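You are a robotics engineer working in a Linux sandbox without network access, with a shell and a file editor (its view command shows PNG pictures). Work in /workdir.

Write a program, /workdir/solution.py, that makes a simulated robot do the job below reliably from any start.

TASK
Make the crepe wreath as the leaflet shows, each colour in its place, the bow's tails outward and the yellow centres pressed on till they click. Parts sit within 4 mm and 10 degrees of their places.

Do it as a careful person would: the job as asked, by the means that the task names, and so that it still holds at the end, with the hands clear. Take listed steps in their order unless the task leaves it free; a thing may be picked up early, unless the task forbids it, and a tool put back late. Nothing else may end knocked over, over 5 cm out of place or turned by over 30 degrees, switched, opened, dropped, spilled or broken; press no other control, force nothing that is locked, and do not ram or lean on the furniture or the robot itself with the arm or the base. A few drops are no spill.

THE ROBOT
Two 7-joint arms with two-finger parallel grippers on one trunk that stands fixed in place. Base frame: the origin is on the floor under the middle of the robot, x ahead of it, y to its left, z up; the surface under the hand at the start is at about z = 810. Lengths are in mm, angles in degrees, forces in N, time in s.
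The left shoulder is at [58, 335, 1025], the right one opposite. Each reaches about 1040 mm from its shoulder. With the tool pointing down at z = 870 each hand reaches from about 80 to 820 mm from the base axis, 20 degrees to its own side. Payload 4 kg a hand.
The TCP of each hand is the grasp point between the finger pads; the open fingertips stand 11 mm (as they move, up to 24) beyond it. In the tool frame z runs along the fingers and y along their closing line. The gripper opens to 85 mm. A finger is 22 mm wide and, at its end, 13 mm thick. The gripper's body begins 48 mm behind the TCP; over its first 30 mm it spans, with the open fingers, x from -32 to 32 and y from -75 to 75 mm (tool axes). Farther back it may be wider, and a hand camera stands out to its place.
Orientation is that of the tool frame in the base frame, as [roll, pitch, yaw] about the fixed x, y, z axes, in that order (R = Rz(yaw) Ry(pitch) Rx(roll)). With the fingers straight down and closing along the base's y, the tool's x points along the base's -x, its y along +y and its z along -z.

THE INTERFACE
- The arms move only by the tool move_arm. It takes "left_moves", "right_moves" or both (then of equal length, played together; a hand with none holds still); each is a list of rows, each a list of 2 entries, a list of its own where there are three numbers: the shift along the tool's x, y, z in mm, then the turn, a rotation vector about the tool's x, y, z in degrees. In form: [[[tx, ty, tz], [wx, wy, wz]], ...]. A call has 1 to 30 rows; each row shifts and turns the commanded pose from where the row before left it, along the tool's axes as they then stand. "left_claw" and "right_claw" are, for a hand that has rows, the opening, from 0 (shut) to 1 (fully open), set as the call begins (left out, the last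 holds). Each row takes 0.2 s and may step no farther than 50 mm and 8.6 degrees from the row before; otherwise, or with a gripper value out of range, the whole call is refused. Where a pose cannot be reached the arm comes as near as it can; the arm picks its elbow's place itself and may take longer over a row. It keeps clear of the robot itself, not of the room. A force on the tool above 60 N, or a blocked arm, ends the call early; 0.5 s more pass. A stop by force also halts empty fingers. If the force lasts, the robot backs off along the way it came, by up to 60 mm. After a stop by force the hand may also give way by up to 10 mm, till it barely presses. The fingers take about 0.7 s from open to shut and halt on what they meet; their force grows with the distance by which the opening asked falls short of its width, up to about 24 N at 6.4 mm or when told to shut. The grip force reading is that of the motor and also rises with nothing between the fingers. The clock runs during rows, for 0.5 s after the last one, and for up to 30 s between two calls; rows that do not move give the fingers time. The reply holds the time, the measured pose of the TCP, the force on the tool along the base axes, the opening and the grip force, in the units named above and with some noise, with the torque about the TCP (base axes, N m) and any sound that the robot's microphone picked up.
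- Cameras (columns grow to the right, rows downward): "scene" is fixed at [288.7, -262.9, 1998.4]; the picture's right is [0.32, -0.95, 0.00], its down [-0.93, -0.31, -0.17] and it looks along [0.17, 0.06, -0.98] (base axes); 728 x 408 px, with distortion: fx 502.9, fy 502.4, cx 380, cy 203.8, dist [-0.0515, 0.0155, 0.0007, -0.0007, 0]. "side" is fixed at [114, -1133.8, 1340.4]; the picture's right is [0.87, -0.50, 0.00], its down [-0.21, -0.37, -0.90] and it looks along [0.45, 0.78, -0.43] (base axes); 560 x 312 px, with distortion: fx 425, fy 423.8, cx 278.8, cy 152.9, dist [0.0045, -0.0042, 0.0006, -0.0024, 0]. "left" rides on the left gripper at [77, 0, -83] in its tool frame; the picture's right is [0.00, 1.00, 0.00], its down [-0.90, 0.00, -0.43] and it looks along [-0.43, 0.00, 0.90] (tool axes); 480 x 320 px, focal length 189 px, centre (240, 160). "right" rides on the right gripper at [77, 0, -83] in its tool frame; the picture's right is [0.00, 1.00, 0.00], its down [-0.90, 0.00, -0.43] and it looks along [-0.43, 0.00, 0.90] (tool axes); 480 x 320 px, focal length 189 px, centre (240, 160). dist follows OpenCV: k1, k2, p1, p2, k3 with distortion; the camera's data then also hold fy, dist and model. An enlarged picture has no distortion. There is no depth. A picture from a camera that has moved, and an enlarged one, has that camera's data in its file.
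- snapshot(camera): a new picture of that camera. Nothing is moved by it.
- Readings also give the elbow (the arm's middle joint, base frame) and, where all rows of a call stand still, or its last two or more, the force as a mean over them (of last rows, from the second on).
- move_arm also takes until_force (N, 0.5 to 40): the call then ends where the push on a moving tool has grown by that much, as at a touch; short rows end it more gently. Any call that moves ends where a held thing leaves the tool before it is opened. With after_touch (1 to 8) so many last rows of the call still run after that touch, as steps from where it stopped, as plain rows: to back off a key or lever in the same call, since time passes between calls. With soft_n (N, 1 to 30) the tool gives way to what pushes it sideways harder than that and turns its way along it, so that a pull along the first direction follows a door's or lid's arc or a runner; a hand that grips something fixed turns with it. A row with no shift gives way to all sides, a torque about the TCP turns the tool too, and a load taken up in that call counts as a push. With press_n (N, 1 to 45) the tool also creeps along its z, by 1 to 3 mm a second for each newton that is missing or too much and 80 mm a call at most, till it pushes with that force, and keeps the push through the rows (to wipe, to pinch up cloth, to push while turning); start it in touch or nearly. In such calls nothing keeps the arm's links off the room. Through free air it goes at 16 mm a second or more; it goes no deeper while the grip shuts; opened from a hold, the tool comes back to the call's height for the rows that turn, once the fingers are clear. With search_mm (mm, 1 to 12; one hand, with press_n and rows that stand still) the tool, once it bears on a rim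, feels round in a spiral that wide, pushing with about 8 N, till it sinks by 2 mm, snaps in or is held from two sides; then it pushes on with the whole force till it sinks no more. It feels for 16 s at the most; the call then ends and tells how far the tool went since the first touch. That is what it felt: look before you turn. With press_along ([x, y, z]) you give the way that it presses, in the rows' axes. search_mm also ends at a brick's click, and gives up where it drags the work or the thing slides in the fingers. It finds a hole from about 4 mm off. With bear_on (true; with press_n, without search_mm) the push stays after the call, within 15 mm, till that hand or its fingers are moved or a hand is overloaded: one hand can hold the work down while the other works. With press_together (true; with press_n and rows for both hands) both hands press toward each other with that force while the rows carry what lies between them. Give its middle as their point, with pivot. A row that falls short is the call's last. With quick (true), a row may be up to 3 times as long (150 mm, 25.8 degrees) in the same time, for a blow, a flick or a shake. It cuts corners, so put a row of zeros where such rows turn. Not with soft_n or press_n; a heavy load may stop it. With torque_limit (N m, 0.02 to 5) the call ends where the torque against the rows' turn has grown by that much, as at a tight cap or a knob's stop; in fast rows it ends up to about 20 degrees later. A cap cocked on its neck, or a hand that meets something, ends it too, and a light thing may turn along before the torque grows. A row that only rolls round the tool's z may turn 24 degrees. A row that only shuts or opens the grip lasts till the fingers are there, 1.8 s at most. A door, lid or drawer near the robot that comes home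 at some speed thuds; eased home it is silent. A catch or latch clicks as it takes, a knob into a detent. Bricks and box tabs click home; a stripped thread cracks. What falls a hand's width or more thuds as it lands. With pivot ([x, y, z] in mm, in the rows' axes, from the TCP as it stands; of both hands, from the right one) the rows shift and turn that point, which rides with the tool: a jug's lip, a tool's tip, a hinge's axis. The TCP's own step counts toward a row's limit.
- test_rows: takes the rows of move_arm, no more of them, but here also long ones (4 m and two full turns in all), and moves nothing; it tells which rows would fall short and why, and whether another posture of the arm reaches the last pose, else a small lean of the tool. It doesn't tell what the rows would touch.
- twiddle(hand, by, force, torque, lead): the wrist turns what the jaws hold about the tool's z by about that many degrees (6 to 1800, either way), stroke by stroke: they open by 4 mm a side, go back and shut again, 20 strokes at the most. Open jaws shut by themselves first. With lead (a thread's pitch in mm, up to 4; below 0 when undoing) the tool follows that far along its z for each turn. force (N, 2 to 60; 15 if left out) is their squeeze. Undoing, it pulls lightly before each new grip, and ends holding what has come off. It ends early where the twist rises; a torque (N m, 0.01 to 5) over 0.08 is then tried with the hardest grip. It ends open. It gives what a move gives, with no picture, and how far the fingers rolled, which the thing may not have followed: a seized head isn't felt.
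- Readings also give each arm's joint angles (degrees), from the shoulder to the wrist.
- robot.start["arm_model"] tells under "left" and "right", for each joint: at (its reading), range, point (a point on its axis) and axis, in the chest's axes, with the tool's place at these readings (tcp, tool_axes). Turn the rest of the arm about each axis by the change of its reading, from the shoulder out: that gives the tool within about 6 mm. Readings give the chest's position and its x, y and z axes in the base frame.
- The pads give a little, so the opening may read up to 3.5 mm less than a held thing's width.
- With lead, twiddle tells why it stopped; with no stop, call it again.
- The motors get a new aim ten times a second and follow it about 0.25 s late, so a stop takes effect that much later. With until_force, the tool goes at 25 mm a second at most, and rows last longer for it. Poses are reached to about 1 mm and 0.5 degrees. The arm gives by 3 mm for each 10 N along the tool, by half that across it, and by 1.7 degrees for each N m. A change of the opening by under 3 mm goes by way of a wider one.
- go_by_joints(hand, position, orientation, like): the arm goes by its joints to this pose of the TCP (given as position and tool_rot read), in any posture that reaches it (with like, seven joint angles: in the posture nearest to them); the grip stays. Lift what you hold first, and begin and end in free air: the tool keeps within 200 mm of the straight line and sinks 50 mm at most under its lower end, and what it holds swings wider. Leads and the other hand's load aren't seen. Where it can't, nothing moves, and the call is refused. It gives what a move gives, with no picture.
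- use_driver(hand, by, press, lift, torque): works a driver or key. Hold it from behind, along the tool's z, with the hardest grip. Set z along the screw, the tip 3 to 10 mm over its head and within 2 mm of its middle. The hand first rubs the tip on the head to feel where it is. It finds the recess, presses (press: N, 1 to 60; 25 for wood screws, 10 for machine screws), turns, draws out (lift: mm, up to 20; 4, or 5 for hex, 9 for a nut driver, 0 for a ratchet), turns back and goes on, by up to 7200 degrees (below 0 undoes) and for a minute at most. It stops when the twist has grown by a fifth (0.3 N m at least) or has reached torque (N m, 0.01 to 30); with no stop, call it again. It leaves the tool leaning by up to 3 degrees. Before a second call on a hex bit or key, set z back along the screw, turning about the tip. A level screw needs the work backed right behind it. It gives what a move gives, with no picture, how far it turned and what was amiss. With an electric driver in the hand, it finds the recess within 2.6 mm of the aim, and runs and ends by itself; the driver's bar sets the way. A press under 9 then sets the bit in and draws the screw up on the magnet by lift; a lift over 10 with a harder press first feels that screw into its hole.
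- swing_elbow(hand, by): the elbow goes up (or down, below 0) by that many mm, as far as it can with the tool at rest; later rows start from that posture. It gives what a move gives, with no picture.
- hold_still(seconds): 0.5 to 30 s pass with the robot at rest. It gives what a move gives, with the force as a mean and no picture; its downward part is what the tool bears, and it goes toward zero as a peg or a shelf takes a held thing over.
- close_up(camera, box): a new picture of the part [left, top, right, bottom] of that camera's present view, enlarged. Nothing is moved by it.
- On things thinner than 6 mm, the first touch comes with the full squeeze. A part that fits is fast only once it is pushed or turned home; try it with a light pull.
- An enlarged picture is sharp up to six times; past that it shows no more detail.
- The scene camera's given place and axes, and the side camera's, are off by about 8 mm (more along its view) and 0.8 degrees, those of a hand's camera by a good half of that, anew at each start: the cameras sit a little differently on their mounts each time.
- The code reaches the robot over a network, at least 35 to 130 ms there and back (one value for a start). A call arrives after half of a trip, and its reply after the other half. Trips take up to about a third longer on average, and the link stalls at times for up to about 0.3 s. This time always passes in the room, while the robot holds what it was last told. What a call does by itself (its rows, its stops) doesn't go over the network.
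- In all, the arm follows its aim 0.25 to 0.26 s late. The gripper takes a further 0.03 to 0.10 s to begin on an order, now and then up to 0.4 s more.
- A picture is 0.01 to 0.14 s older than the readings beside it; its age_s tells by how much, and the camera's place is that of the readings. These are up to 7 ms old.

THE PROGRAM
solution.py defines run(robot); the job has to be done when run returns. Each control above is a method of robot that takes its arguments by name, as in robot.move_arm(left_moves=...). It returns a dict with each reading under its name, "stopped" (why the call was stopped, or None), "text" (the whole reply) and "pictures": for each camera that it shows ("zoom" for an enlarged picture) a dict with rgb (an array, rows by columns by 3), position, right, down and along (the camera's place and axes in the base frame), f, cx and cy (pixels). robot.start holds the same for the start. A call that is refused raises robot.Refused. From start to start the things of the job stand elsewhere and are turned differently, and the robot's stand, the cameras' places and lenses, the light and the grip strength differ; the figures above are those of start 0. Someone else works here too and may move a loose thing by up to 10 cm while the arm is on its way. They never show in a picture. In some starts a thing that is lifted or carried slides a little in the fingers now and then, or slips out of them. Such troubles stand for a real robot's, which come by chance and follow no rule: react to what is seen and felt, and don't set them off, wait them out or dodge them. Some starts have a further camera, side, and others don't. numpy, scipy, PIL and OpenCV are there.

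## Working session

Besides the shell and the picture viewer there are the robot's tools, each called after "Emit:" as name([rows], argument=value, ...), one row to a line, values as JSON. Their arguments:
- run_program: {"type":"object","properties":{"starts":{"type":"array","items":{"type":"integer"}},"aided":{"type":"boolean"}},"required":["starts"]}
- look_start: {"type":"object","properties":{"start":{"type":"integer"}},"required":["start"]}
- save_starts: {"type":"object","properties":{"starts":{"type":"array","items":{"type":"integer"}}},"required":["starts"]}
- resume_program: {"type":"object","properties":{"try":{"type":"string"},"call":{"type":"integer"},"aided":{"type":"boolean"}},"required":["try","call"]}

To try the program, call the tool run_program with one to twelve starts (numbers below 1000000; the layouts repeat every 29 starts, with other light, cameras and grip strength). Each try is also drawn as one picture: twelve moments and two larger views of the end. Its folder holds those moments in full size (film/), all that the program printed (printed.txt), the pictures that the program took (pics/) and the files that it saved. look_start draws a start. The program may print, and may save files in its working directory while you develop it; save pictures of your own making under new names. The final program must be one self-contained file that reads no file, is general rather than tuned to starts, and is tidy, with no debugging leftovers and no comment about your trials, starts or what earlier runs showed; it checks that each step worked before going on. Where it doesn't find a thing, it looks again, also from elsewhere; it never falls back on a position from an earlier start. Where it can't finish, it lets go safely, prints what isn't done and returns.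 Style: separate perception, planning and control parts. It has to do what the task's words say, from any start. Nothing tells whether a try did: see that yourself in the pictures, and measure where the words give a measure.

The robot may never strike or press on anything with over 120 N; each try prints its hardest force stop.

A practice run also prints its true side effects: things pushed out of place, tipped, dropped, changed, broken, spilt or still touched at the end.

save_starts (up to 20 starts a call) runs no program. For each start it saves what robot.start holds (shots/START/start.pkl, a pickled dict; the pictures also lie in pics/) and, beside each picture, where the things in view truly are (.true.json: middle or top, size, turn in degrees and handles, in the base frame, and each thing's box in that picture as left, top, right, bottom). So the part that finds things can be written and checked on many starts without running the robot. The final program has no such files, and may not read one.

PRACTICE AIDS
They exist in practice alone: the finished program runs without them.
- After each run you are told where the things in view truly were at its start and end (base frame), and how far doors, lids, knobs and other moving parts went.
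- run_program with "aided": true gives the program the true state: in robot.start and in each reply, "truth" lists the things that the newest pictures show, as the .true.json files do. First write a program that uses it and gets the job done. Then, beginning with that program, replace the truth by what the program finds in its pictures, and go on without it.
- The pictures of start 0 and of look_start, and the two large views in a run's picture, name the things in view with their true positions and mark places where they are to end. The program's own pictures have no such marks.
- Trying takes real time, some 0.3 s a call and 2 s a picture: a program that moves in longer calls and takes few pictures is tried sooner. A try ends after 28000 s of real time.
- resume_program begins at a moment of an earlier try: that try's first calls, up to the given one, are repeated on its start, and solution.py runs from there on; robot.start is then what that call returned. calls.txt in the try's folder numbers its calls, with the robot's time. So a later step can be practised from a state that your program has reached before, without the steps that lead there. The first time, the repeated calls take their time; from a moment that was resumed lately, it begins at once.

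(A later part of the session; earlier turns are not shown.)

```bash
cd /workdir; cat src/a_common.py src/b_shapes.py
```

```text
"""Makes the crepe wreath: bow, leaves, blooms and centres, in the leaflet's order.

The file has five parts: geometry, shapes, perception, planning and control; the job at its
end joins them. Lengths are in mm, angles in degrees, forces in N.
"""
from collections import Counter, deque
from contextlib import suppress
from dataclasses import dataclass, field, replace

import cv2
import numpy as np
from scipy.optimize import least_squares
from scipy.spatial import ConvexHull, cKDTree
from scipy.spatial.transform import Rotation


# ======================================================================================
# Geometry
# ======================================================================================

UP = np.array([0.0, 0.0, 1.0])
TABLE_Z = 810.0


def wrap(angle, period=360.0):
    return (angle + period / 2) % period - period / 2


def bearing(vector):
    return np.degrees(np.arctan2(vector[..., 1], vector[..., 0]))


def toward(angle):
    angle = np.radians(angle)
    return np.stack([np.cos(angle), np.sin(angle), np.zeros_like(angle)], -1)


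def unit(vectors):
    return vectors / (np.linalg.norm(vectors, axis=-1, keepdims=True) + 1e-12)


def angle_between(a, b):
    return np.degrees(np.arccos(np.clip((unit(a) * unit(b)).sum(-1), -1, 1)))


def apart(a, b):
    """Distance between points, seen from above."""
    return np.linalg.norm(np.asarray(a)[..., :2] - np.asarray(b)[..., :2], axis=-1)


def turn(vector):
    return Rotation.from_rotvec(vector, degrees=True).as_matrix()


def turn_vector(matrix):
    return Rotation.from_matrix(matrix).as_rotvec(degrees=True)


def grid(*axes):
    return np.stack(np.meshgrid(*axes, indexing="ij"), -1).reshape(-1, len(axes)).astype(float)


def span(reach, step):
    return np.arange(-round(reach / step), round(reach / step) + 1) * step


class Pose:
    """A rigid frame; `@` chains it with another frame or maps points out of it."""

    def __init__(self, p=(0, 0, 0), R=np.eye(3)):
        self.p, self.R = np.array(p, float), np.array(R, float)

    @staticmethod
    def level(p, yaw):
        return Pose(p, turn(yaw * UP))

    def __matmul__(self, other):
        if isinstance(other, Pose):
            return Pose(self @ other.p, self.R @ other.R)
        return np.asarray(other, float) @ self.R.T + self.p

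    def inverse(self):
        return Pose(-self.p @ self.R, self.R.T)

    def shifted(self, by):
        return Pose(self.p + by, self.R)

    def nudged(self, by):
        """Shifted by by[:3] and turned in place by by[3:], both along the outer axes."""
        return Pose(self.p + by[:3], turn(by[3:]) @ self.R)

    @property
    def yaw(self):
        return bearing(self.R[:, 0])

    @property
    def lean(self):
        return angle_between(self.R[:, 2], UP)


# A stance is a tool pose with a level closing line, as (x, y, z, heading, tilt): the camera's
# side faces the heading, and the fingers swing that way from straight down by the tilt.

def tool_axes(stances):
    ahead, tilt = toward(stances[..., 3]), np.radians(stances[..., 4:])
    x, z = ahead * np.cos(tilt) + UP * np.sin(tilt), ahead * np.sin(tilt) - UP * np.cos(tilt)
    return np.stack([x, np.cross(z, x), z], -1)


def pose_of(stance):
    return Pose(stance[:3], tool_axes(stance))


def stance_of(pose):
    heading, fingers = bearing(pose.R[:, 1]) + 90, pose.R[:, 2]
    return np.r_[pose.p, heading, np.degrees(np.arctan2(fingers @ toward(heading), -fingers[2]))]


def moved(stances, by):
    return np.concatenate([stances[..., :3] + by, stances[..., 3:]], -1)


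def on_frames(frames, stances):
    """Stances given in a level frame, placed on each of the frames."""
    return np.array([np.c_[frame @ stances[:, :3], stances[:, 3] + frame.yaw, stances[:, 4]]
                     for frame in frames])


# ======================================================================================
# Shapes
# ======================================================================================

# Colours, as the logarithms of red, green and blue over those of the table top.
WOOD = (0.0, 0.0, 0.0)
RING_GREEN, LEAF_GREEN, HUB_GREEN = (-0.58, -0.08, -0.38), (-0.5, 0.08, -0.36), (-0.7, -0.25, -0.3)
RED, YELLOW = (0.12, -0.9, -0.32), (0.24, 0.25, -0.42)


@dataclass
class Piece:
    """A polygon, or the corners of a convex solid. A shape lists its pieces bottom to top."""
    points: np.ndarray
    colour: tuple = None
    solid: bool = False
    sharp: bool = True
    facing: int = 0     # 1 if it shows only from above, -1 only from below


def placed(shape, pose):
    return [replace(piece, points=pose @ piece.points) for piece in shape]


def circle(radius, z, corners=32):
    return np.array([radius * toward(a) + z * UP for a in np.arange(corners) * 360 / corners])


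def oblong(x, y, z):
    return np.array([[x, y, z], [-x, y, z], [-x, -y, z], [x, -y, z]], float)


def lathe(profile, colour, corners=32):
    return Piece(np.vstack([circle(radius, z, corners) for radius, z in profile]), colour, True)


def block(layers, colour):
    return Piece(np.vstack([oblong(*layer) for layer in layers]), colour, True)


def mirrored(points):
    return np.array(points, float) * [1, -1, 1]


def bow_shape():
    """The knot stands on the origin and the tails point along x."""
    tail = np.array([(11, 2.4, 1), (56.3, 15.3, 1), (46.6, 21, 0.8), (49.6, 31.9, 1), (8.9, 10.1, 1)])
    rim = np.array([(4.9, 9.1, 6.9), (5.7, 11, 8.3), (14.4, 34.5, 15), (16.8, 41.3, 11),
                    (17, 41.9, 6.5), (15.2, 37.4, 0)])
    loop = np.vstack([rim, rim * [-1, 1, 1]])
    return [Piece(tail, RED), Piece(mirrored(tail), RED),
            Piece(loop, RED, True), Piece(mirrored(loop), RED, True),
            block([(11, 8.9, 0), (10.7, 8.9, 18.8), (8.4, 8.6, 19.3)], RED)]


def leaf_shape():
    side = [(10, 5.8, 0.2), (15, 10.5, 1.1), (20, 13.5, 1.8), (25, 15.2, 2.3), (30, 15.6, 2.8),
            (36, 14.5, 3.1), (43, 11.2, 3.2), (50, 6.2, 2.6), (56.5, 0, 2.2)]
    blade = np.vstack([side, mirrored(side)[-2::-1]])
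    return [Piece(oblong(6, 4, 0), facing=-1), Piece(circle(10.05, 0), facing=-1),
            Piece(blade, LEAF_GREEN), Piece(blade * [-1, 1, 1], LEAF_GREEN),
            lathe([(10.05, 0), (10.05, 8.8)], HUB_GREEN),
            Piece(circle(10.05, 8.8), facing=1), Piece(oblong(6, 4, 8.8), facing=1)]


def bloom_shape(petal_colour, core_colour):
    side = [(35.1, 0, 6.3), (33.5, 2.7, 5.9), (33.5, 5.6, 7.1), (30.1, 7.7, 7.1), (27.3, 9.9, 7.3),
            (25.5, 10.5, 7)]
    petal = np.vstack([mirrored(side)[-2:0:-1], side])
    return [Piece(circle(3.42, 0), facing=-1),
            Piece(np.vstack([petal @ turn(45 * k * UP).T for k in range(8)]), petal_colour),
            Piece(circle(14, 4), core_colour, sharp=False),
            Piece(circle(7.93, 12.5), facing=1), Piece(circle(3.42, 12.5), facing=1)]


def centre_shape():
    return [Piece(circle(3.3, 0), facing=-1), Piece(circle(10.42, 0), facing=-1),
            lathe([(10.42, 0), (10.55, 8.5), (10.4, 9.65), (7.2, 12.2), (4, 13.5)], YELLOW)]


def pin_shape(start):
    return [lathe([(3, start), (3, 27.8), (1.6, 30)], WOOD, 16)]


RING_TOP, RING_RADIUS, PEG_CIRCLE, PEGS = 14.0, 120.0, 100.0, 7
RING = [lathe([(RING_RADIUS, 0), (RING_RADIUS, 10.9), (117.1, 13.9)], RING_GREEN, 96),
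        Piece(circle(80, 11), WOOD, sharp=False)]
RING_SEGMENTS = [np.array([radius * toward(start + angle) + z * UP for radius in (80, RING_RADIUS)
                           for angle in (0, 7.5, 15) for z in (0, RING_TOP)])
                 for start in range(0, 360, 15)]
KEY = [block([(5.55, 3.55, 0), (5.55, 3.55, 10.2), (4.5, 2.5, 12.5)], WOOD),
       Piece(oblong(4.5, 2.5, 12.5))]
PIN = [block([(5.5, 3.5, 0), (5.5, 3.5, 6), (4.5, 2.6, 8.3)], WOOD)] + pin_shape(8.3)


@dataclass
class Grip:
    heading: float      # of the hand, in the part's frame
    tip_height: float   # of the fingertips over the part's base
    width: float

    @property
    def opening(self):
        return self.width + 11


@dataclass(eq=False)
class Kind:
    name: str
    shape: list
    grips: list
    radius: float       # of its whole outline
    height: float
    symmetry: int       # the turn after which it looks the same
    seat: float         # the height of its base over the ring's top, once it is on
    press: float = 8.0  # the force that brings it home
    tumbles: tuple = ()     # turns that leave it at rest on the table, other than upright

    @property
    def middle(self):
        return self.height / 2 * UP

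    @property
    def turns(self):
        return np.arange(0, self.symmetry, 15) if self.symmetry > 45 else [0]


def bloom(colour, petal_colour, core_colour):
    return Kind(f"{colour} bloom", bloom_shape(petal_colour, core_colour),
                [Grip(heading, 6.4, 15.6) for heading in HEADINGS], 35, 12.5, 45, 9)


HEADINGS = np.arange(0, 360, 15)
BOW = Kind("bow", bow_shape(), [Grip(90, 4, 22.2), Grip(270, 4, 22.2), Grip(0, 11.8, 17.8),
                                Grip(180, 11.8, 17.8)], 59, 19.3, 360, 0)
LEAF = Kind("leaf pair", leaf_shape(), [Grip(heading, 2.6 if heading % 180 else 1.2, 20.1)
                                        for heading in HEADINGS], 57, 8.8, 180, 0, tumbles=((180, 0, 0),))
WHITE = bloom("white", (0.37, 0.6, 0.92), (0.2, 0.42, 0.55))
PINK = bloom("pink", (0.36, 0.26, 0.68), (0.05, -0.42, 0.15))
ORANGE = bloom("orange", (0.37, 0.26, 0.15), (0.16, -0.24, -0.36))
CENTRE = Kind("yellow centre", centre_shape(), [Grip(heading, 1.5, 20.5) for heading in HEADINGS],
              10.5, 13.5, 15, 22.2, press=16,
              tumbles=((180, 0, 0), *90 * toward(HEADINGS[::3]), *145 * toward(HEADINGS[::4])))
BLOOMS = (PINK, WHITE, ORANGE)
KINDS = (BOW, LEAF, *BLOOMS, CENTRE)

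# The leaflet's steps, as (kind, peg). Peg 0 is the short key; the rest count anticlockwise.
STEPS = ([(BOW, 0)] + [(LEAF, peg) for peg in range(1, PEGS)]
         + [(BLOOMS[(peg - 1) % 3], peg) for peg in range(1, PEGS)]
         + [(CENTRE, peg) for peg in range(1, PEGS)])


def peg_pose(peg):
    """The foot of a peg in the ring's frame, x pointing outward."""
    angle = peg * 360 / PEGS
    return Pose.level(PEG_CIRCLE * toward(angle) + RING_TOP * UP, angle)


def peg_height(peg):
    return 30.0 if peg else 12.5


def seat_pose(kind, peg):
    """Where a part belongs in the ring's frame. Petals line up with the bow, leaves with the peg."""
    foot = peg_pose(peg)
    return Pose.level(foot.p + kind.seat * UP, 0 if kind in BLOOMS else foot.yaw)


def stack_shape(mounted, peg):
    """A peg with the mounted parts that are on it, in the peg's frame."""
    kinds = [kind for kind, on in mounted if on == peg]
    if not kinds:
        return PIN if peg else KEY
    shape, top = [], kinds[-1].seat + kinds[-1].height
    for kind in kinds:
        shape += placed(kind.shape, peg_pose(peg).inverse() @ seat_pose(kind, peg))
    return shape + (pin_shape(top) if top < peg_height(peg) else [])


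def wreath_shape(mounted):
    """The ring with its pegs and the parts, given as (kind, peg), that are on it."""
    return RING + [piece for peg in range(PEGS)
                   for piece in placed(stack_shape(mounted, peg), peg_pose(peg))]


def filled(shape):
    """Points spread through a shape's pieces."""
    points = []
    for piece in shape:
        rim = np.vstack([piece.points, (piece.points + np.roll(piece.points, 1, 0)) / 2])
        points += [rim * share + rim.mean(0) * (1 - share) for share in (1, 0.75, 0.5, 0.25)]
    return np.vstack(points)


def skin(shape, count=600):
    """Points on a shape's coloured surface, with outward normals as long as the area each stands for."""
    triangles = []
    for piece in shape:
        points = piece.points
        if piece.colour and piece.solid:
            hull = ConvexHull(points)
            for corners, plane in zip(points[hull.simplices], hull.equations):
                outward = np.cross(corners[1] - corners[0], corners[2] - corners[0]) @ plane[:3] > 0
                triangles.append(corners if outward else corners[::-1])
        elif piece.colour and piece.sharp:
            fan = [(points.mean(0), a, b) for a, b in zip(points, np.roll(points, 1, 0))]
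            triangles += fan + [corners[::-1] for corners in fan]
    triangles = np.array(triangles)
    normals = np.cross(triangles[:, 1] - triangles[:, 0], triangles[:, 2] - triangles[:, 0]) / 2
    areas = np.cumsum(np.linalg.norm(normals, axis=1))
    chosen = np.searchsorted(areas, (np.arange(count) + 0.5) / count * areas[-1])
    weights = np.random.default_rng(0).dirichlet([1, 1, 1], count)
    return np.einsum("nk,nki->ni", weights, triangles[chosen]), unit(normals[chosen]) * areas[-1] / count


# The leaflet's card leans back from its lower edge, which lies along y through the origin.
CARD_WIDTH, CARD_BACK, CARD_TOP, WALL_BEHIND_CARD = 422.0, 153.0, 263.0, 223.0
CARD_STAND = grid([0, 1], [-CARD_WIDTH / 2, CARD_WIDTH / 2], [0, CARD_TOP])
CARD_STAND[:, 0] = np.where(CARD_STAND[:, 0] + CARD_STAND[:, 2] > 0, CARD_BACK, 0)

FINGER_WIDTH, FINGER_THICKNESS, FINGER_REACH, FULLY_OPEN = 22.0, 10.0, 24.1, 85.0
FINGERTIPS = grid([-FINGER_WIDTH / 2, FINGER_WIDTH / 2], [0], [FINGER_REACH])


def finger_reach(opening):
    """How far beyond the TCP the fingertips stand."""
    return np.interp(opening, [0, 21, 42, 65, 85], [23.9, FINGER_REACH, 22.4, 18, 11.5])


def gripper_solids(opening):
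    """What the hand's own camera sees of the gripper, in the tool's frame."""
    tip, inner = finger_reach(opening), opening / 2
    finger = grid([-11.5, 11.5], [inner, inner + 7.5], [tip, tip - 38])
    joint = grid([-14, 14], [inner + 6, inner + 20], [tip - 36])
    link = np.vstack([grid([-7, 7], [inner + 11], [tip - 10]), joint])
    knuckle = np.vstack([joint, grid([-14, 14], [inner / 4 + 50], [-52, -85])])
    strut = np.vstack([grid([-19, 19], [inner + 3, inner + 17], [tip - 42]),
                       grid([-19, 19], [8, 22], [-60])])
    side = [finger, link, knuckle, strut]
    return side + [mirrored(solid) for solid in side] + [grid([-20, 17], [-35, 35], [-48, -62])]


# Straight edges on one side of the fully open gripper, in the tool's frame, as their two ends.
GRIPPER_EDGES = np.array([
    [10.81, -49.51, -24.61, 10.83, -49.43, 5.09], [10.86, -44.34, -24.69, 10.93, -44.27, 4.87],
    [11.05, -48.30, -26.16, 11.14, -44.58, -26.21], [10.00, -49.42, 9.42, 9.59, -44.28, 9.87],
    [5.88, -42.88, 11.74, -4.54, -42.88, 11.73], [-11.47, -42.98, 6.16, -11.30, -42.89, -24.96],
    [-11.53, -45.73, -25.67, -11.89, -43.53, -25.39], [16.76, -30.27, -47.98, 16.97, -22.94, -56.55],
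    [10.14, -14.92, -48.16, 10.11, -8.36, -48.16], [10.13, -7.25, -48.34, 10.16, -1.89, -49.75],
    [9.66, -15.54, -49.35, 7.32, -16.13, -51.56], [7.01, -56.24, -21.39, 6.56, -56.55, -11.38],
]).reshape(-1, 2, 3)
```

```bash
cd /workdir; cat src/c_view.py src/d_spot.py src/d_tumble.py
```

```text
# ======================================================================================
# Perception
# ======================================================================================

CAMERA = Pose([77, 0, -83], np.array([[0, -0.90246, -0.43077], [1, 0, 0], [0, -0.43077, 0.90246]]))
PICTURE_SIZE, FOCAL_LENGTH = np.array([480, 320]), 189.0


class View:
    """A picture, the pose of its camera, and the solids that block part of it."""

    def __init__(self, picture, camera, blockers=()):
        self.rgb = picture["rgb"].astype(np.float32)
        self.focal, self.middle = picture["f"], np.array([picture["cx"], picture["cy"]])
        self.camera = camera
        self.smooth = cv2.GaussianBlur(self.rgb, (0, 0), 0.7)
        self.open = np.zeros(self.rgb.shape[:2], np.uint8)
        self.open[3:-3, 3:-3] = 1
        for solid in blockers:
            self.cover(self.open, solid[self.outline(solid)], 3)

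    def project(self, points):
        q = (points - self.camera.p) @ self.camera.R
        return np.clip(self.middle + self.focal * q[..., :2] / np.maximum(q[..., 2:], 1), -9e3, 9e3)

    def pixel_size(self, point):
        return np.linalg.norm(point - self.camera.p) / self.focal

    def outline(self, solid):
        return cv2.convexHull(self.project(solid).astype(np.float32), returnPoints=False).ravel()

    def cover(self, mask, polygon, rim):
        corners = [np.round(self.project(polygon) - 0.5).astype(np.int32)]
        cv2.fillPoly(mask, corners, 0)
        cv2.polylines(mask, corners, True, 0, rim)

    def normals(self, points, tangents):
        pixels = self.project(points)
        along = unit(self.project(points + 0.1 * tangents) - pixels)
        return pixels, along[:, ::-1] * [1, -1]


def sample(image, pixels):
    """The image's values at a two-dimensional array of pixel places; zero outside it."""
    places = (pixels - 0.5).astype(np.float32)
    return cv2.remap(image, places[..., 0], places[..., 1], cv2.INTER_LINEAR)


# ---- Edges ---------------------------------------------------------------------------

def visible_edges(view, shape, pose, spacing=5.0):
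    """Points and tangents, in the shape's frame, along the edges that the view should show."""
    mask, points, tangents = view.open.copy(), [np.zeros((0, 3))], [np.zeros((0, 3))]
    side = 1 if (view.camera.p - pose.p) @ pose.R[:, 2] > 0 else -1
    for piece in [piece for piece in shape[::-side] if piece.facing != -side]:
        corners = piece.points
        if piece.solid:
            corners = corners[view.outline(pose @ corners)]
        if piece.sharp:
            loop = np.vstack([corners, corners[:1]]) if len(corners) > 2 else corners
            pixels = view.project(pose @ loop)
            run = np.r_[0, np.cumsum(np.linalg.norm(np.diff(pixels, axis=0), axis=1))]
            at = np.arange(spacing / 2, run[-1], spacing)
            spots = np.stack([np.interp(at, run, loop[:, i]) for i in range(3)], 1)
            seen = sample(mask, view.project(pose @ spots)[None])[0] > 0 if len(at) else []
            points.append(spots[seen])
            tangents.append(unit(np.diff(loop, axis=0))[np.searchsorted(run, at) - 1][seen])
        if len(corners) > 2:
            view.cover(mask, pose @ corners, 3)
    return np.vstack(points), np.vstack(tangents)


def edge_field(view, blur):
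    image = cv2.GaussianBlur(np.log(view.rgb + 25), (0, 0), blur)
    return [cv2.Sobel(image, -1, dx, 1 - dx) * blur / 8 for dx in (1, 0)]


def edge_scores(view, slopes, points, tangents, shifts):
    """For each shift, how well the picture's gradients run across the shifted edges."""
    normals = view.normals(points, tangents)[1].astype(np.float32)
    nx, ny = normals[:, :1], normals[:, 1:]
    scores = []
    for chunk in np.array_split(shifts, len(shifts) // 2000 + 1):
        pixels = view.project(points + chunk[:, None])
        gx, gy = sample(slopes[0], pixels), sample(slopes[1], pixels)
        across = np.linalg.norm(gx * nx + gy * ny, axis=2)
        along = np.linalg.norm(gx * ny - gy * nx, axis=2)
        scores.append(np.tanh((across - along) / 0.1).mean(1))
    return np.concatenate(scores)


def edge_search(view, shape, pose, shifts, turns=((0, 0, 0),), blur=2.0):
    """The best of the poses that the given shifts and turns reach."""
    slopes, best = edge_field(view, blur), (-1.0, pose)
    for by in turns:
        turned = pose.nudged(np.r_[0, 0, 0, by])
        points, tangents = visible_edges(view, shape, turned, 8.0)
        if len(points) >= 8:
            scores = edge_scores(view, slopes, turned @ points, tangents @ turned.R.T, shifts)
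            if scores.max() > best[0]:
                best = scores.max(), turned.shifted(shifts[scores.argmax()])
    return best[1]


def nearest_edges(view, pixels, normals, reach):
    """Where the colour steps across each normal, and a weight for how clear the step is."""
    steps = span(reach + 2, 0.5)
    colours = sample(view.smooth, pixels[:, None] + steps[:, None] * normals[:, None])
    colours = cv2.GaussianBlur(colours, (7, 1), 1.6, borderType=cv2.BORDER_REPLICATE)
    slope = np.linalg.norm(colours[:, 2:] - colours[:, :-2], axis=2)
    before, here, after = slope[:, :-2], slope[:, 1:-1], slope[:, 2:]
    steps = steps[2:-2]
    merit = np.sqrt(here) * np.exp(-(steps / reach) ** 2) * (here >= before) * (here > after)
    best = np.arange(len(pixels)), merit.argmax(1)
    bend = np.minimum(before - 2 * here + after, -1e-6)[best]
    offset = steps[best[1]] + np.clip(0.25 * (before - after)[best] / bend, -0.5, 0.5)
    return pixels + offset[:, None] * normals, np.minimum(here[best] / 10, 1) * (merit[best] > 0)


ON_TABLE = np.array([20, 20, 1e-3, 1e-3, 1e-3, 20])


def edge_fit(views, shape, pose, slack=ON_TABLE):
    """Refines a pose on the pictures' edges; slack says how freely each of its six axes may move.

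    Returns the pose and, for each view, the share of expected edges that were found there.
    """
    change = np.zeros(6)
    for reach in (5.0, 3.0, 2.0):
        now, found = pose.nudged(change * slack), []
        for view in views:
            points, tangents = visible_edges(view, shape, now)
            if len(points) < 8:
                return pose, [0.0] * len(views)
            pixels, normals = view.normals(now @ points, tangents @ now.R.T)
            found.append((view, points, normals, *nearest_edges(view, pixels, normals, reach)))

        def misses(change):
            now = pose.nudged(change * slack)
            return [((view.project(now @ points) - edges) * normals).sum(1)
                    for view, points, normals, edges, _ in found]

        def residuals(change):
            miss = np.concatenate(misses(change)) / (reach / 4)
            weight = np.concatenate([item[-1] for item in found])
            return np.r_[weight * np.sign(miss) * np.sqrt(np.log1p(miss ** 2)), change]

        change = least_squares(residuals, change, method="lm", max_nfev=80).x
    shares = [np.mean((abs(miss) < 1.2) & (item[-1] > 0.5))
              for miss, item in zip(misses(change), found)]
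    return pose.nudged(change * slack), shares


def camera_mount(picture):
    """The hand camera's true pose in the tool's frame, from a picture of the open gripper."""
    view = View(picture, CAMERA)
    shape = [Piece(ends) for ends in np.vstack([GRIPPER_EDGES, mirrored(GRIPPER_EDGES)])]
    fits = []
    for depth in span(14, 2):
        pose = edge_search(view, shape, Pose(), grid(span(14, 1), span(14, 1), [depth]), blur=3)
        pose = edge_search(view, shape, pose, grid(*[span(1.2, 0.3)] * 3), blur=1.5)
        fits.append(edge_fit([view], shape, pose, np.array([20, 20, 20, 1, 1, 1])))
    pose, (share,) = max(fits, key=lambda fit: fit[1])
    return pose.inverse() @ CAMERA, share


# ---- Colours -------------------------------------------------------------------------

def table_colour(view):
    pixels = view.smooth[view.open > 0]
    red, green, blue = np.log(pixels + 10).T
    brown = (abs(red - blue - 0.7) < 0.35) & (abs(red - green - 0.22) < 0.2) & (green > 4.1)
    return np.median(pixels[brown] if brown.any() else pixels, axis=0)


def tones(log_colours):
    """Red over green, green over blue, and brightness."""
    return (log_colours @ [[1, 0, 0], [-1, 1, 0.6], [0, -1, 0]]).astype(np.float32)


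def bareness(tone):
    """1 for the table's hue, falling to 0 for any other."""
    return np.exp(-(tone[..., :2] ** 2).sum(-1) / 0.15 ** 2)


WORK_DEPTH = 120, 1160


class Chart:
    """A view redrawn from straight above, in tones relative to the table's."""

    STEP = 2.5

    def __init__(self, view, middle, reach, height):
        xs, ys = middle[0] + span(reach, self.STEP), middle[1] + span(reach, self.STEP)
        xs = xs[(xs > WORK_DEPTH[0]) & (xs < WORK_DEPTH[1])]
        self.places = grid(xs, ys, [TABLE_Z + height]).reshape(len(xs), len(ys), 3)
        pixels, self.table = view.project(self.places), table_colour(view)
        self.seen = (sample(view.open, pixels) > 0).astype(np.float32)
        self.tone = tones(np.log((sample(view.smooth, pixels) + 10) / (self.table + 10)))
        bare = bareness(self.tone) * self.seen
        light, weight = (cv2.GaussianBlur(image, (0, 0), 16) for image in (bare * self.tone[..., 2], bare))
        self.tone[..., 2] -= light / (weight + 0.02)
        self.tone *= self.seen[..., None]
        self.foreign = self.seen - bare

    def painting(self, shape, yaw):
        """The shape's expected tones from above, and the margin of table around it."""
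        fine = 4
        half = int(max(apart(piece.points, UP).max() for piece in shape) / self.STEP) + 7
        image = np.zeros((fine * (2 * half + 1),) * 2 + (3,), np.float32)
        for piece in placed(shape, Pose.level((0, 0, 0), yaw)):
            if piece.colour is not None:
                corners = ((piece.points[:, 1::-1] / self.STEP + half + 0.5) * fine).astype(np.int32)
                colour = np.minimum(piece.colour, np.log(265 / (self.table + 10)))
                cv2.fillPoly(image, [cv2.convexHull(corners) if piece.solid else corners],
                             tones(colour).tolist())
        image = cv2.GaussianBlur(cv2.resize(image, (2 * half + 1,) * 2, interpolation=cv2.INTER_AREA),
                                 (0, 0), 0.9)
        size = np.linalg.norm(image, axis=2)
        outside = cv2.distanceTransform((size < 0.2 * size.max()).astype(np.uint8), cv2.DIST_L2, 3)
        return image, (outside < 5).astype(np.float32), ((outside >= 2) & (outside < 5)).astype(np.float32)

    def spot(self, shape, turns, least, least_seen=0.8):
        """Places where the shape's colours show, as (score, pose); a perfect match scores 1."""
        def correlate(image, kernel):
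            return cv2.filter2D(image, -1, kernel, borderType=cv2.BORDER_CONSTANT)

        scores, energy = [], (self.tone ** 2).sum(2)
        for yaw in turns:
            image, window, margin = self.painting(shape, yaw)
            power = (image ** 2).sum(2)
            shown = correlate(self.seen, power)
            match = sum(correlate(self.tone[..., i], image[..., i]) for i in range(3))
            score = 2 * match / (shown + correlate(energy, window) + 1e-3)
            score -= 0.5 * (correlate(self.foreign, margin) + 3) / (correlate(self.seen, margin) + 3)
            scores.append(score * (shown > least_seen * power.sum()))
        best, which = np.max(scores, axis=0), np.argmax(scores, axis=0)
        peaks = np.argwhere((best >= cv2.dilate(best, np.ones((9, 9)))) & (best > least))
        return sorted(((best[i, j], Pose.level([*self.places[i, j, :2], TABLE_Z], turns[which[i, j]]))
                       for i, j in peaks), key=lambda found: -found[0])


def find_leaflet(views):
    """The pose of the card: pale inside its lower corners, with table just outside them."""
    def probes(gap):
        across = np.linspace(-200, 200, 15)
        front = grid([-gap], across, [0]) if gap > 0 else grid([-gap / 2], across, [3 - gap * 0.87])
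        sides = [(z * CARD_BACK / CARD_TOP, side * (CARD_WIDTH / 2 + gap), z)
                 for z in (8, 20, 32, 44, 56) for side in (-1, 1)]
        return np.vstack([front, sides])

    points = np.vstack([probes(12), probes(-12), probes(-40)])
    signs = np.repeat([1, -0.5, -0.5], len(points) // 3) * 3 / len(points)
    maps = []
    for view in views:
        bare = bareness(tones(np.log((view.smooth + 10) / (table_colour(view) + 10))))
        maps.append(cv2.GaussianBlur((bare - 0.5) * view.open, (0, 0), 1.5))
    best = -1.0, Pose([750, -150, TABLE_Z])
    for shifts, turns in ((grid(span(320, 10), span(450, 12), [0]), span(30, 5)),
                          (grid(span(14, 2), span(18, 3), [0]), span(4, 1))):
        start = best[1]
        for yaw in turns:
            pose = Pose.level(start.p, start.yaw + yaw)
            places = (pose @ points) + shifts[:, None]
            scores = np.mean([sample(image, view.project(places)) @ signs
                              for view, image in zip(views, maps)], axis=0)
            if scores.max() > best[0]:
                best = scores.max(), pose.shifted(shifts[scores.argmax()])
    return best


# ---- Parts that have fallen, however they lie ------------------------------------------

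def colour_evidence(view, kind, known):
    """Per pixel, 1 where a kind's colours explain it better than the known pieces do, down to -1."""
    table = table_colour(view) + 10
    tone = tones(np.log((view.smooth + 10) / table))

    def mismatch(colour, glare=0.5):
        shades = tones(np.minimum(colour + np.arange(-0.45, glare, 0.15)[:, None], np.log(265 / table)))
        squares = [cv2.transform((tone - shade) ** 2, np.ones((1, 3))) for shade in shades]
        return np.sqrt(np.min(squares, axis=0))

    expected = np.minimum(mismatch(WOOD, 0.1), 0.4)
    for colour in {piece.colour for piece in known} - {None, WOOD}:
        elsewhere = np.ones_like(view.open)
        for points in [piece.points for piece in known if piece.colour == colour]:
            if (view.camera.inverse() @ points)[:, 2].min() > 20:
                view.cover(elsewhere, points[view.outline(points)], int(5 / view.pixel_size(points[0])) + 3)
        expected = np.minimum(expected, mismatch(colour) + elsewhere)
    own = np.min([mismatch(piece.colour) for piece in kind.shape if piece.colour], axis=0)
    return (np.tanh((expected - own) / 0.06) * view.open).astype(np.float32)


def find_strays(view, kind, known):
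    """Points where the view shows about one part's worth of a kind's colours, likeliest first."""
    places = Chart(view, view.camera.p, 420, 15).places
    evidence = cv2.GaussianBlur(colour_evidence(view, kind, known), (0, 0), 0.8).clip(min=0)
    evidence = sample(evidence, view.project(places))
    width = 2 * int(kind.radius / Chart.STEP) + 7
    disc = cv2.getStructuringElement(cv2.MORPH_ELLIPSE, (width, width))
    area = skin(kind.shape)[1][:, 2].clip(min=0).sum() / Chart.STEP ** 2
    amount = cv2.filter2D(evidence, -1, disc.astype(np.float32), borderType=cv2.BORDER_CONSTANT) / area
    density = cv2.GaussianBlur(evidence, (0, 0), width / 4)
    peaks = (density >= cv2.dilate(density, np.ones((9, 9)))) & (amount > 0.22) & (amount < 2.2)
    return places[peaks][np.argsort(abs(np.log(amount[peaks])))]


def cover_scores(views, maps, surface, places, turns):
    """For each pose of a surface, the evidence that its silhouettes take in."""
    points, normals = surface
    scores, world = 0, places[:, None] + points @ turns.transpose(0, 2, 1)
    for view, evidence in zip(views, maps):
        sights = view.camera.p - places
        sights /= np.linalg.norm(sights, axis=1, keepdims=True) ** 3
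        facing = np.einsum("ni,nij->nj", sights, turns) @ normals.T
        scores = scores + (sample(evidence, view.project(world)) * facing.clip(min=0)).sum(1)
    return scores


def rough_poses(views, maps, kind, point, tracks=12, trials=60):
    """Poses near a point whose silhouettes fit the evidence, best first, by a narrowing random search."""
    points, normals = skin(kind.shape)
    random, count, reach = np.random.default_rng(0), 3000, 9 + kind.radius / 4
    places = np.r_[point[:2], TABLE_Z + 25] + random.uniform(-1, 1, (count, 3)) * [reach, reach, 24]
    turns = (turn(random.normal(size=(count, 3)) * [1, 1, 0] * (70 if kind is CENTRE else 20))
             @ turn(random.uniform(0, 360, (count, 1)) * UP))
    for step in np.geomspace(5, 0.4, 14):
        if len(places) == tracks:
            noise = random.normal(size=(tracks * trials, 6)) * random.uniform(0.1, 1, (tracks * trials, 1))
            noise[::trials] = 0
            places = np.repeat(places, trials, 0) + step * noise[:, :3]
            turns = turn(step * 70 / kind.radius * noise[:, 3:]) @ np.repeat(turns, trials, 0)
        soft = [cv2.GaussianBlur(evidence, (0, 0), 0.6 * step / view.pixel_size(point))
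                for view, evidence in zip(views, maps)]
        scores = cover_scores(views, soft, (points - kind.middle, normals), places, turns)
        best = scores.reshape(tracks, -1).argmax(1) + np.arange(tracks) * len(scores) // tracks
        best = best[np.argsort(-scores[best])]
        places, turns = places[best], turns[best]
    return [Pose(place - axes @ kind.middle, axes) for place, axes in zip(places, turns)]


def tumbled(kind, pose, by):
    """The pose of a part after a turn about its own middle."""
    return pose @ Pose(kind.middle - turn(by) @ kind.middle, turn(by))


def hole_merit(view, kind, pose):
    """Where the pose turns a centre's underside to the view: a gain if its hole shows dark, else a loss."""
    if kind is not CENTRE or unit(view.camera.p - pose.p) @ pose.R[:, 2] > -0.3:
        return 0.0
    hole, base = (np.median(sample(view.smooth, view.project(pose @ circle(radius, 0))[None]).sum(2))
                  for radius in (1.5, 6.5))
    return 0.25 * np.tanh((0.85 - hole / (base + 1)) / 0.08)


def fit_freely(views, kind, pose, slack=(5, 5, 5, 15, 15, 15)):
    """Refines all six axes of a part's pose. Returns it with its merit: about the share of edges found."""
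    pose, shares = edge_fit(views, kind.shape, pose, np.array(slack))
    return pose, np.mean(shares) + np.mean([hole_merit(view, kind, pose) for view in views])


def fit_fallen(views, kind, known, point):
    """The pose of a part near a point, from views from several sides, with its merit."""
    def polish(pose):
        pose, merit = fit_freely(views, kind, pose)
        alone = [fit_freely([view], kind, pose, np.repeat([0.5, 0.01], 3))[1] for view in views]
        return pose, (merit + np.mean(alone)) / 2

    rough = rough_poses(views, [colour_evidence(view, kind, known) for view in views], kind, point)[:4]
    if kind is LEAF:
        rough = [tumbled(kind, pose, (roll, 0, 0)) for pose in rough[:2] for roll in (-18, 0, 18)]
    if kind is CENTRE:
        rough = [Pose(rough[0] @ kind.middle - kind.middle), rough[0]]
    starts = [tumbled(kind, pose, by) for pose in rough for by in ((0, 0, 0), *kind.tumbles)]
    fits = sorted((fit_freely(views, kind, start) for start in starts), key=lambda fit: -fit[1])
    return max((polish(pose) for pose, _ in fits[:8]), key=lambda fit: fit[1])


def looks_tumbled(view, kind, pose):
    """Whether a part, taken to stand upright on the table, is better seen as lying some other way."""
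    def merit(start):
        start = start.shifted((TABLE_Z - (start @ filled(kind.shape))[:, 2].min()) * UP)
        start = edge_search(view, kind.shape, start, grid(span(6, 1), span(6, 1), [0]))
        return fit_freely([view], kind, start, (5, 5, 1, 5, 5, 15))[1]

    return bool(max(merit(tumbled(kind, pose, by)) for by in kind.tumbles) > merit(pose) + 0.1)
```

```bash
cd /workdir; cat src/e_scene.py
```

```text
# ---- Parts and wreath ----------------------------------------------------------------

@dataclass(eq=False)
class Part:
    kind: Kind
    pose: Pose
    score: float = 1.0
    moves: int = 0          # how often it has been set down on its way
    located: bool = False   # whether it has been seen from several sides as it lies

    @property
    def flat(self):
        """Whether it stands upright on the table."""
        return self.pose.lean < 2 + 100 / self.kind.radius and (self.pose.p[2] - TABLE_Z) < 2.5


def on_table(pose):
    return Pose.level(np.r_[pose.p[:2], TABLE_Z], pose.yaw)


def sits_on(seat, kind, pose):
    """Whether a part's pose is that of a seat, or is so but for its height."""
    turned = kind is not CENTRE and abs(wrap(pose.yaw - seat.yaw, kind.symmetry)) > 7
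    return bool(apart(pose.p, seat.p) < 3 and abs(pose.p[2] - seat.p[2]) < 8 and pose.lean < 12 and not turned)


def find_parts(views, sight):
    """The parts that lie flat on the table within sight of the views' cameras, clearest first."""
    seen, parts = [], []
    for view in views:
        chart = Chart(view, view.camera.p, sight, 6)
        seen += [Part(kind, pose, score) for kind in KINDS
                 for score, pose in chart.spot(kind.shape, kind.turns, 0.62)]
    for part in sorted(seen, key=lambda part: -part.score):
        if not any(overlap(part, other) for other in parts):
            parts.append(part)
    return parts


def overlap(part, other):
    """Whether the middle of either part lies on the other."""
    return apart(part.pose.p, other.pose.p) < 65 and any(
        apart(a.pose.p, b.pose @ filled(b.kind.shape)).min() < 7 for a, b in ((part, other), (other, part)))


def yaw_turns(reach, step):
    return grid([0], [0], span(reach, step))


def fit_lying(view, kind, pose, shift, yaw):
    """The exact pose of a part that lies flat within the given shift and yaw of a pose."""
    turns = yaw_turns(yaw if kind is not CENTRE else 0, 4)
    pose = edge_search(view, kind.shape, pose, grid(span(shift, 1), span(shift, 1), [0]), turns)
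    slack = ON_TABLE * [1, 1, 1, 1, 1, 1e-4 if kind is CENTRE else 1]
    pose, (share,) = edge_fit([view], kind.shape, pose, slack)
    return pose, share


def fit_held(view, kind, pose):
    """The pose of a part in the tool's frame: the given one, unless another fits clearly better."""
    slack = np.array([1, 0.2, 1, 3, 3, 3]) * ([1, 1, 1, 0.03, 0.03, 0.03] if kind is CENTRE else 1)
    (share,) = edge_fit([view], kind.shape, pose, slack / 12)[1]
    if share > 0.82:
        return pose, share
    turns = [0] if kind is CENTRE else span(20, 4)
    starts = [pose @ Pose.level((0, 0, 0), spin) for spin in turns]
    fits = [edge_fit([view], kind.shape, start, slack) for start in starts]
    if max(fit[1][0] for fit in fits) < 0.75:
        shifts, swings = grid(span(8, 1), [0], span(8, 1)), grid([0], turns, [0])
        fits += [edge_fit([view], kind.shape, edge_search(view, kind.shape, start, shifts, swings), slack)
                 for start in starts[1::2] or starts]
    other, (other_share,) = max(fits, key=lambda fit: fit[1][0] - np.linalg.norm(fit[0].p - pose.p) / 60)
    return (other, other_share) if other_share > share + 0.14 else (pose, share)


def spot_wreath(views, mounted):
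    """The wreath's rough pose, by its colours, as (score, pose)."""
    shape, turns = (wreath_shape(mounted), np.arange(0, 360, 9)) if mounted else (RING, [0])
    found = [(0.0, None)]
    for view in views:
        found += Chart(view, view.camera.p, 620, 20 if mounted else 12).spot(shape, turns, 0.3, 0.55)
    return max(found, key=lambda item: item[0])


def fit_wreath(view, mounted, pose):
    """The wreath's exact pose, from a view of all of it. A bare ring is turned to any of its pegs."""
    shifts = grid(span(12, 1.5), span(12, 1.5), [0])
    if mounted:
        shape = wreath_shape(mounted)
        pose = edge_search(view, shape, pose, shifts, yaw_turns(9, 1.5))
    else:
        pins = [piece for peg in range(PEGS) for piece in placed(PIN, peg_pose(peg))]
        shape = RING + pins
        pose = edge_fit([view], RING, edge_search(view, RING, pose, shifts))[0]
        pose = edge_search(view, pins, pose, np.zeros((1, 3)), yaw_turns(180 / PEGS + 1, 0.5), 1.2)
    pose, (share,) = edge_fit([view], shape, pose)
    return pose, share


def key_likeness(view, foot):
    """How much better a bare peg's edges fit the short key than a pin."""
    shares = []
    for shape in (KEY, PIN):
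        pose = edge_search(view, shape, foot, grid(span(2, 0.5), span(2, 0.5), [0]), blur=1.5)
        shares.append(edge_fit([view], shape, pose, ON_TABLE / 20)[1][0])
    return shares[0] - shares[1]


def fit_peg(view, mounted, pose, peg):
    """The wreath's pose, made exact at one peg; with the shares of its edges and of the peg's."""
    shape = wreath_shape(mounted)
    pose = edge_search(view, shape, pose, grid(span(5, 1), span(5, 1), [0]))
    pose, (share,) = edge_fit([view], shape, pose, ON_TABLE * [1, 1, 1, 1, 1, 0.05])
    foot = pose @ peg_pose(peg)
    exact, (peg_share,) = edge_fit([view], stack_shape(mounted, peg), foot, ON_TABLE / 10)
    return pose.shifted(exact.p - foot.p), share, peg_share


@dataclass
class Scene:
    """What is known of the table: the leaflet, the ring, and the parts on and off it."""
    leaflet: Pose = None
    ring: Pose = None
    mounted: list = field(default_factory=list)
    loose: list = field(default_factory=list)
    outline: np.ndarray = None                  # places where things have stood, and so the table is
    taken: list = field(default_factory=list)   # spots that looked free, but did not feel so

    def card_solids(self):
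        return [self.leaflet @ CARD_STAND]

    def wreath_solids(self):
        pieces = [piece.points for piece in wreath_shape(self.mounted)[len(RING):]]
        return [self.ring @ points for points in RING_SEGMENTS + pieces]

    def pieces(self):
        """The pieces of everything that is known, in the base frame."""
        parts = [placed(part.kind.shape, part.pose) for part in self.sure_parts()]
        return sum(parts, placed(wreath_shape(self.mounted), self.ring))

    def seat(self, kind, peg):
        return self.ring @ seat_pose(kind, peg)

    def steps_left(self):
        return [step for step in STEPS if step not in self.mounted]

    def needed(self, kind):
        return sum(step[0] is kind for step in self.steps_left())

    def at_hand(self, kind):
        """The clearest loose parts of a kind, no more of them than the wreath still takes."""
        parts = [part for part in self.loose if part.kind is kind]
        return sorted(parts, key=lambda part: -part.score)[:self.needed(kind)]

    def short_of(self, kind):
        return len(self.at_hand(kind)) < self.needed(kind)

    def forget(self, part):
        self.loose = [other for other in self.loose if other is not part]

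    def off_outline(self, points):
        """How far points lie outside the area where things have stood; below 0 inside it."""
        edges = ConvexHull(self.outline[:, :2]).equations
        return (points[..., :2] @ edges[:, :2].T + edges[:, 2]).max(-1)

    def sure_parts(self):
        return [part for kind in KINDS for part in self.at_hand(kind)]

    def notice(self, view, sight):
        """Brings the loose parts up to date with a view; returns those that it shows."""
        found = find_parts([view], sight)
        for known in list(self.loose):
            matches = [part for part in found if overlap(part, known)]
            rim = view.project(known.pose @ circle(known.kind.radius, 6))
            plain = (apart(known.pose.p, view.camera.p) < sight / 2 and sample(view.open, rim[None]).all())
            if matches and (plain or matches[0].score > known.score - 0.15):
                matches[0].moves, matches[0].located = known.moves, known.located
            elif matches:
                found.remove(matches[0])
                continue
            if matches or plain:
                self.loose.remove(known)
        self.loose += found
        return found
```

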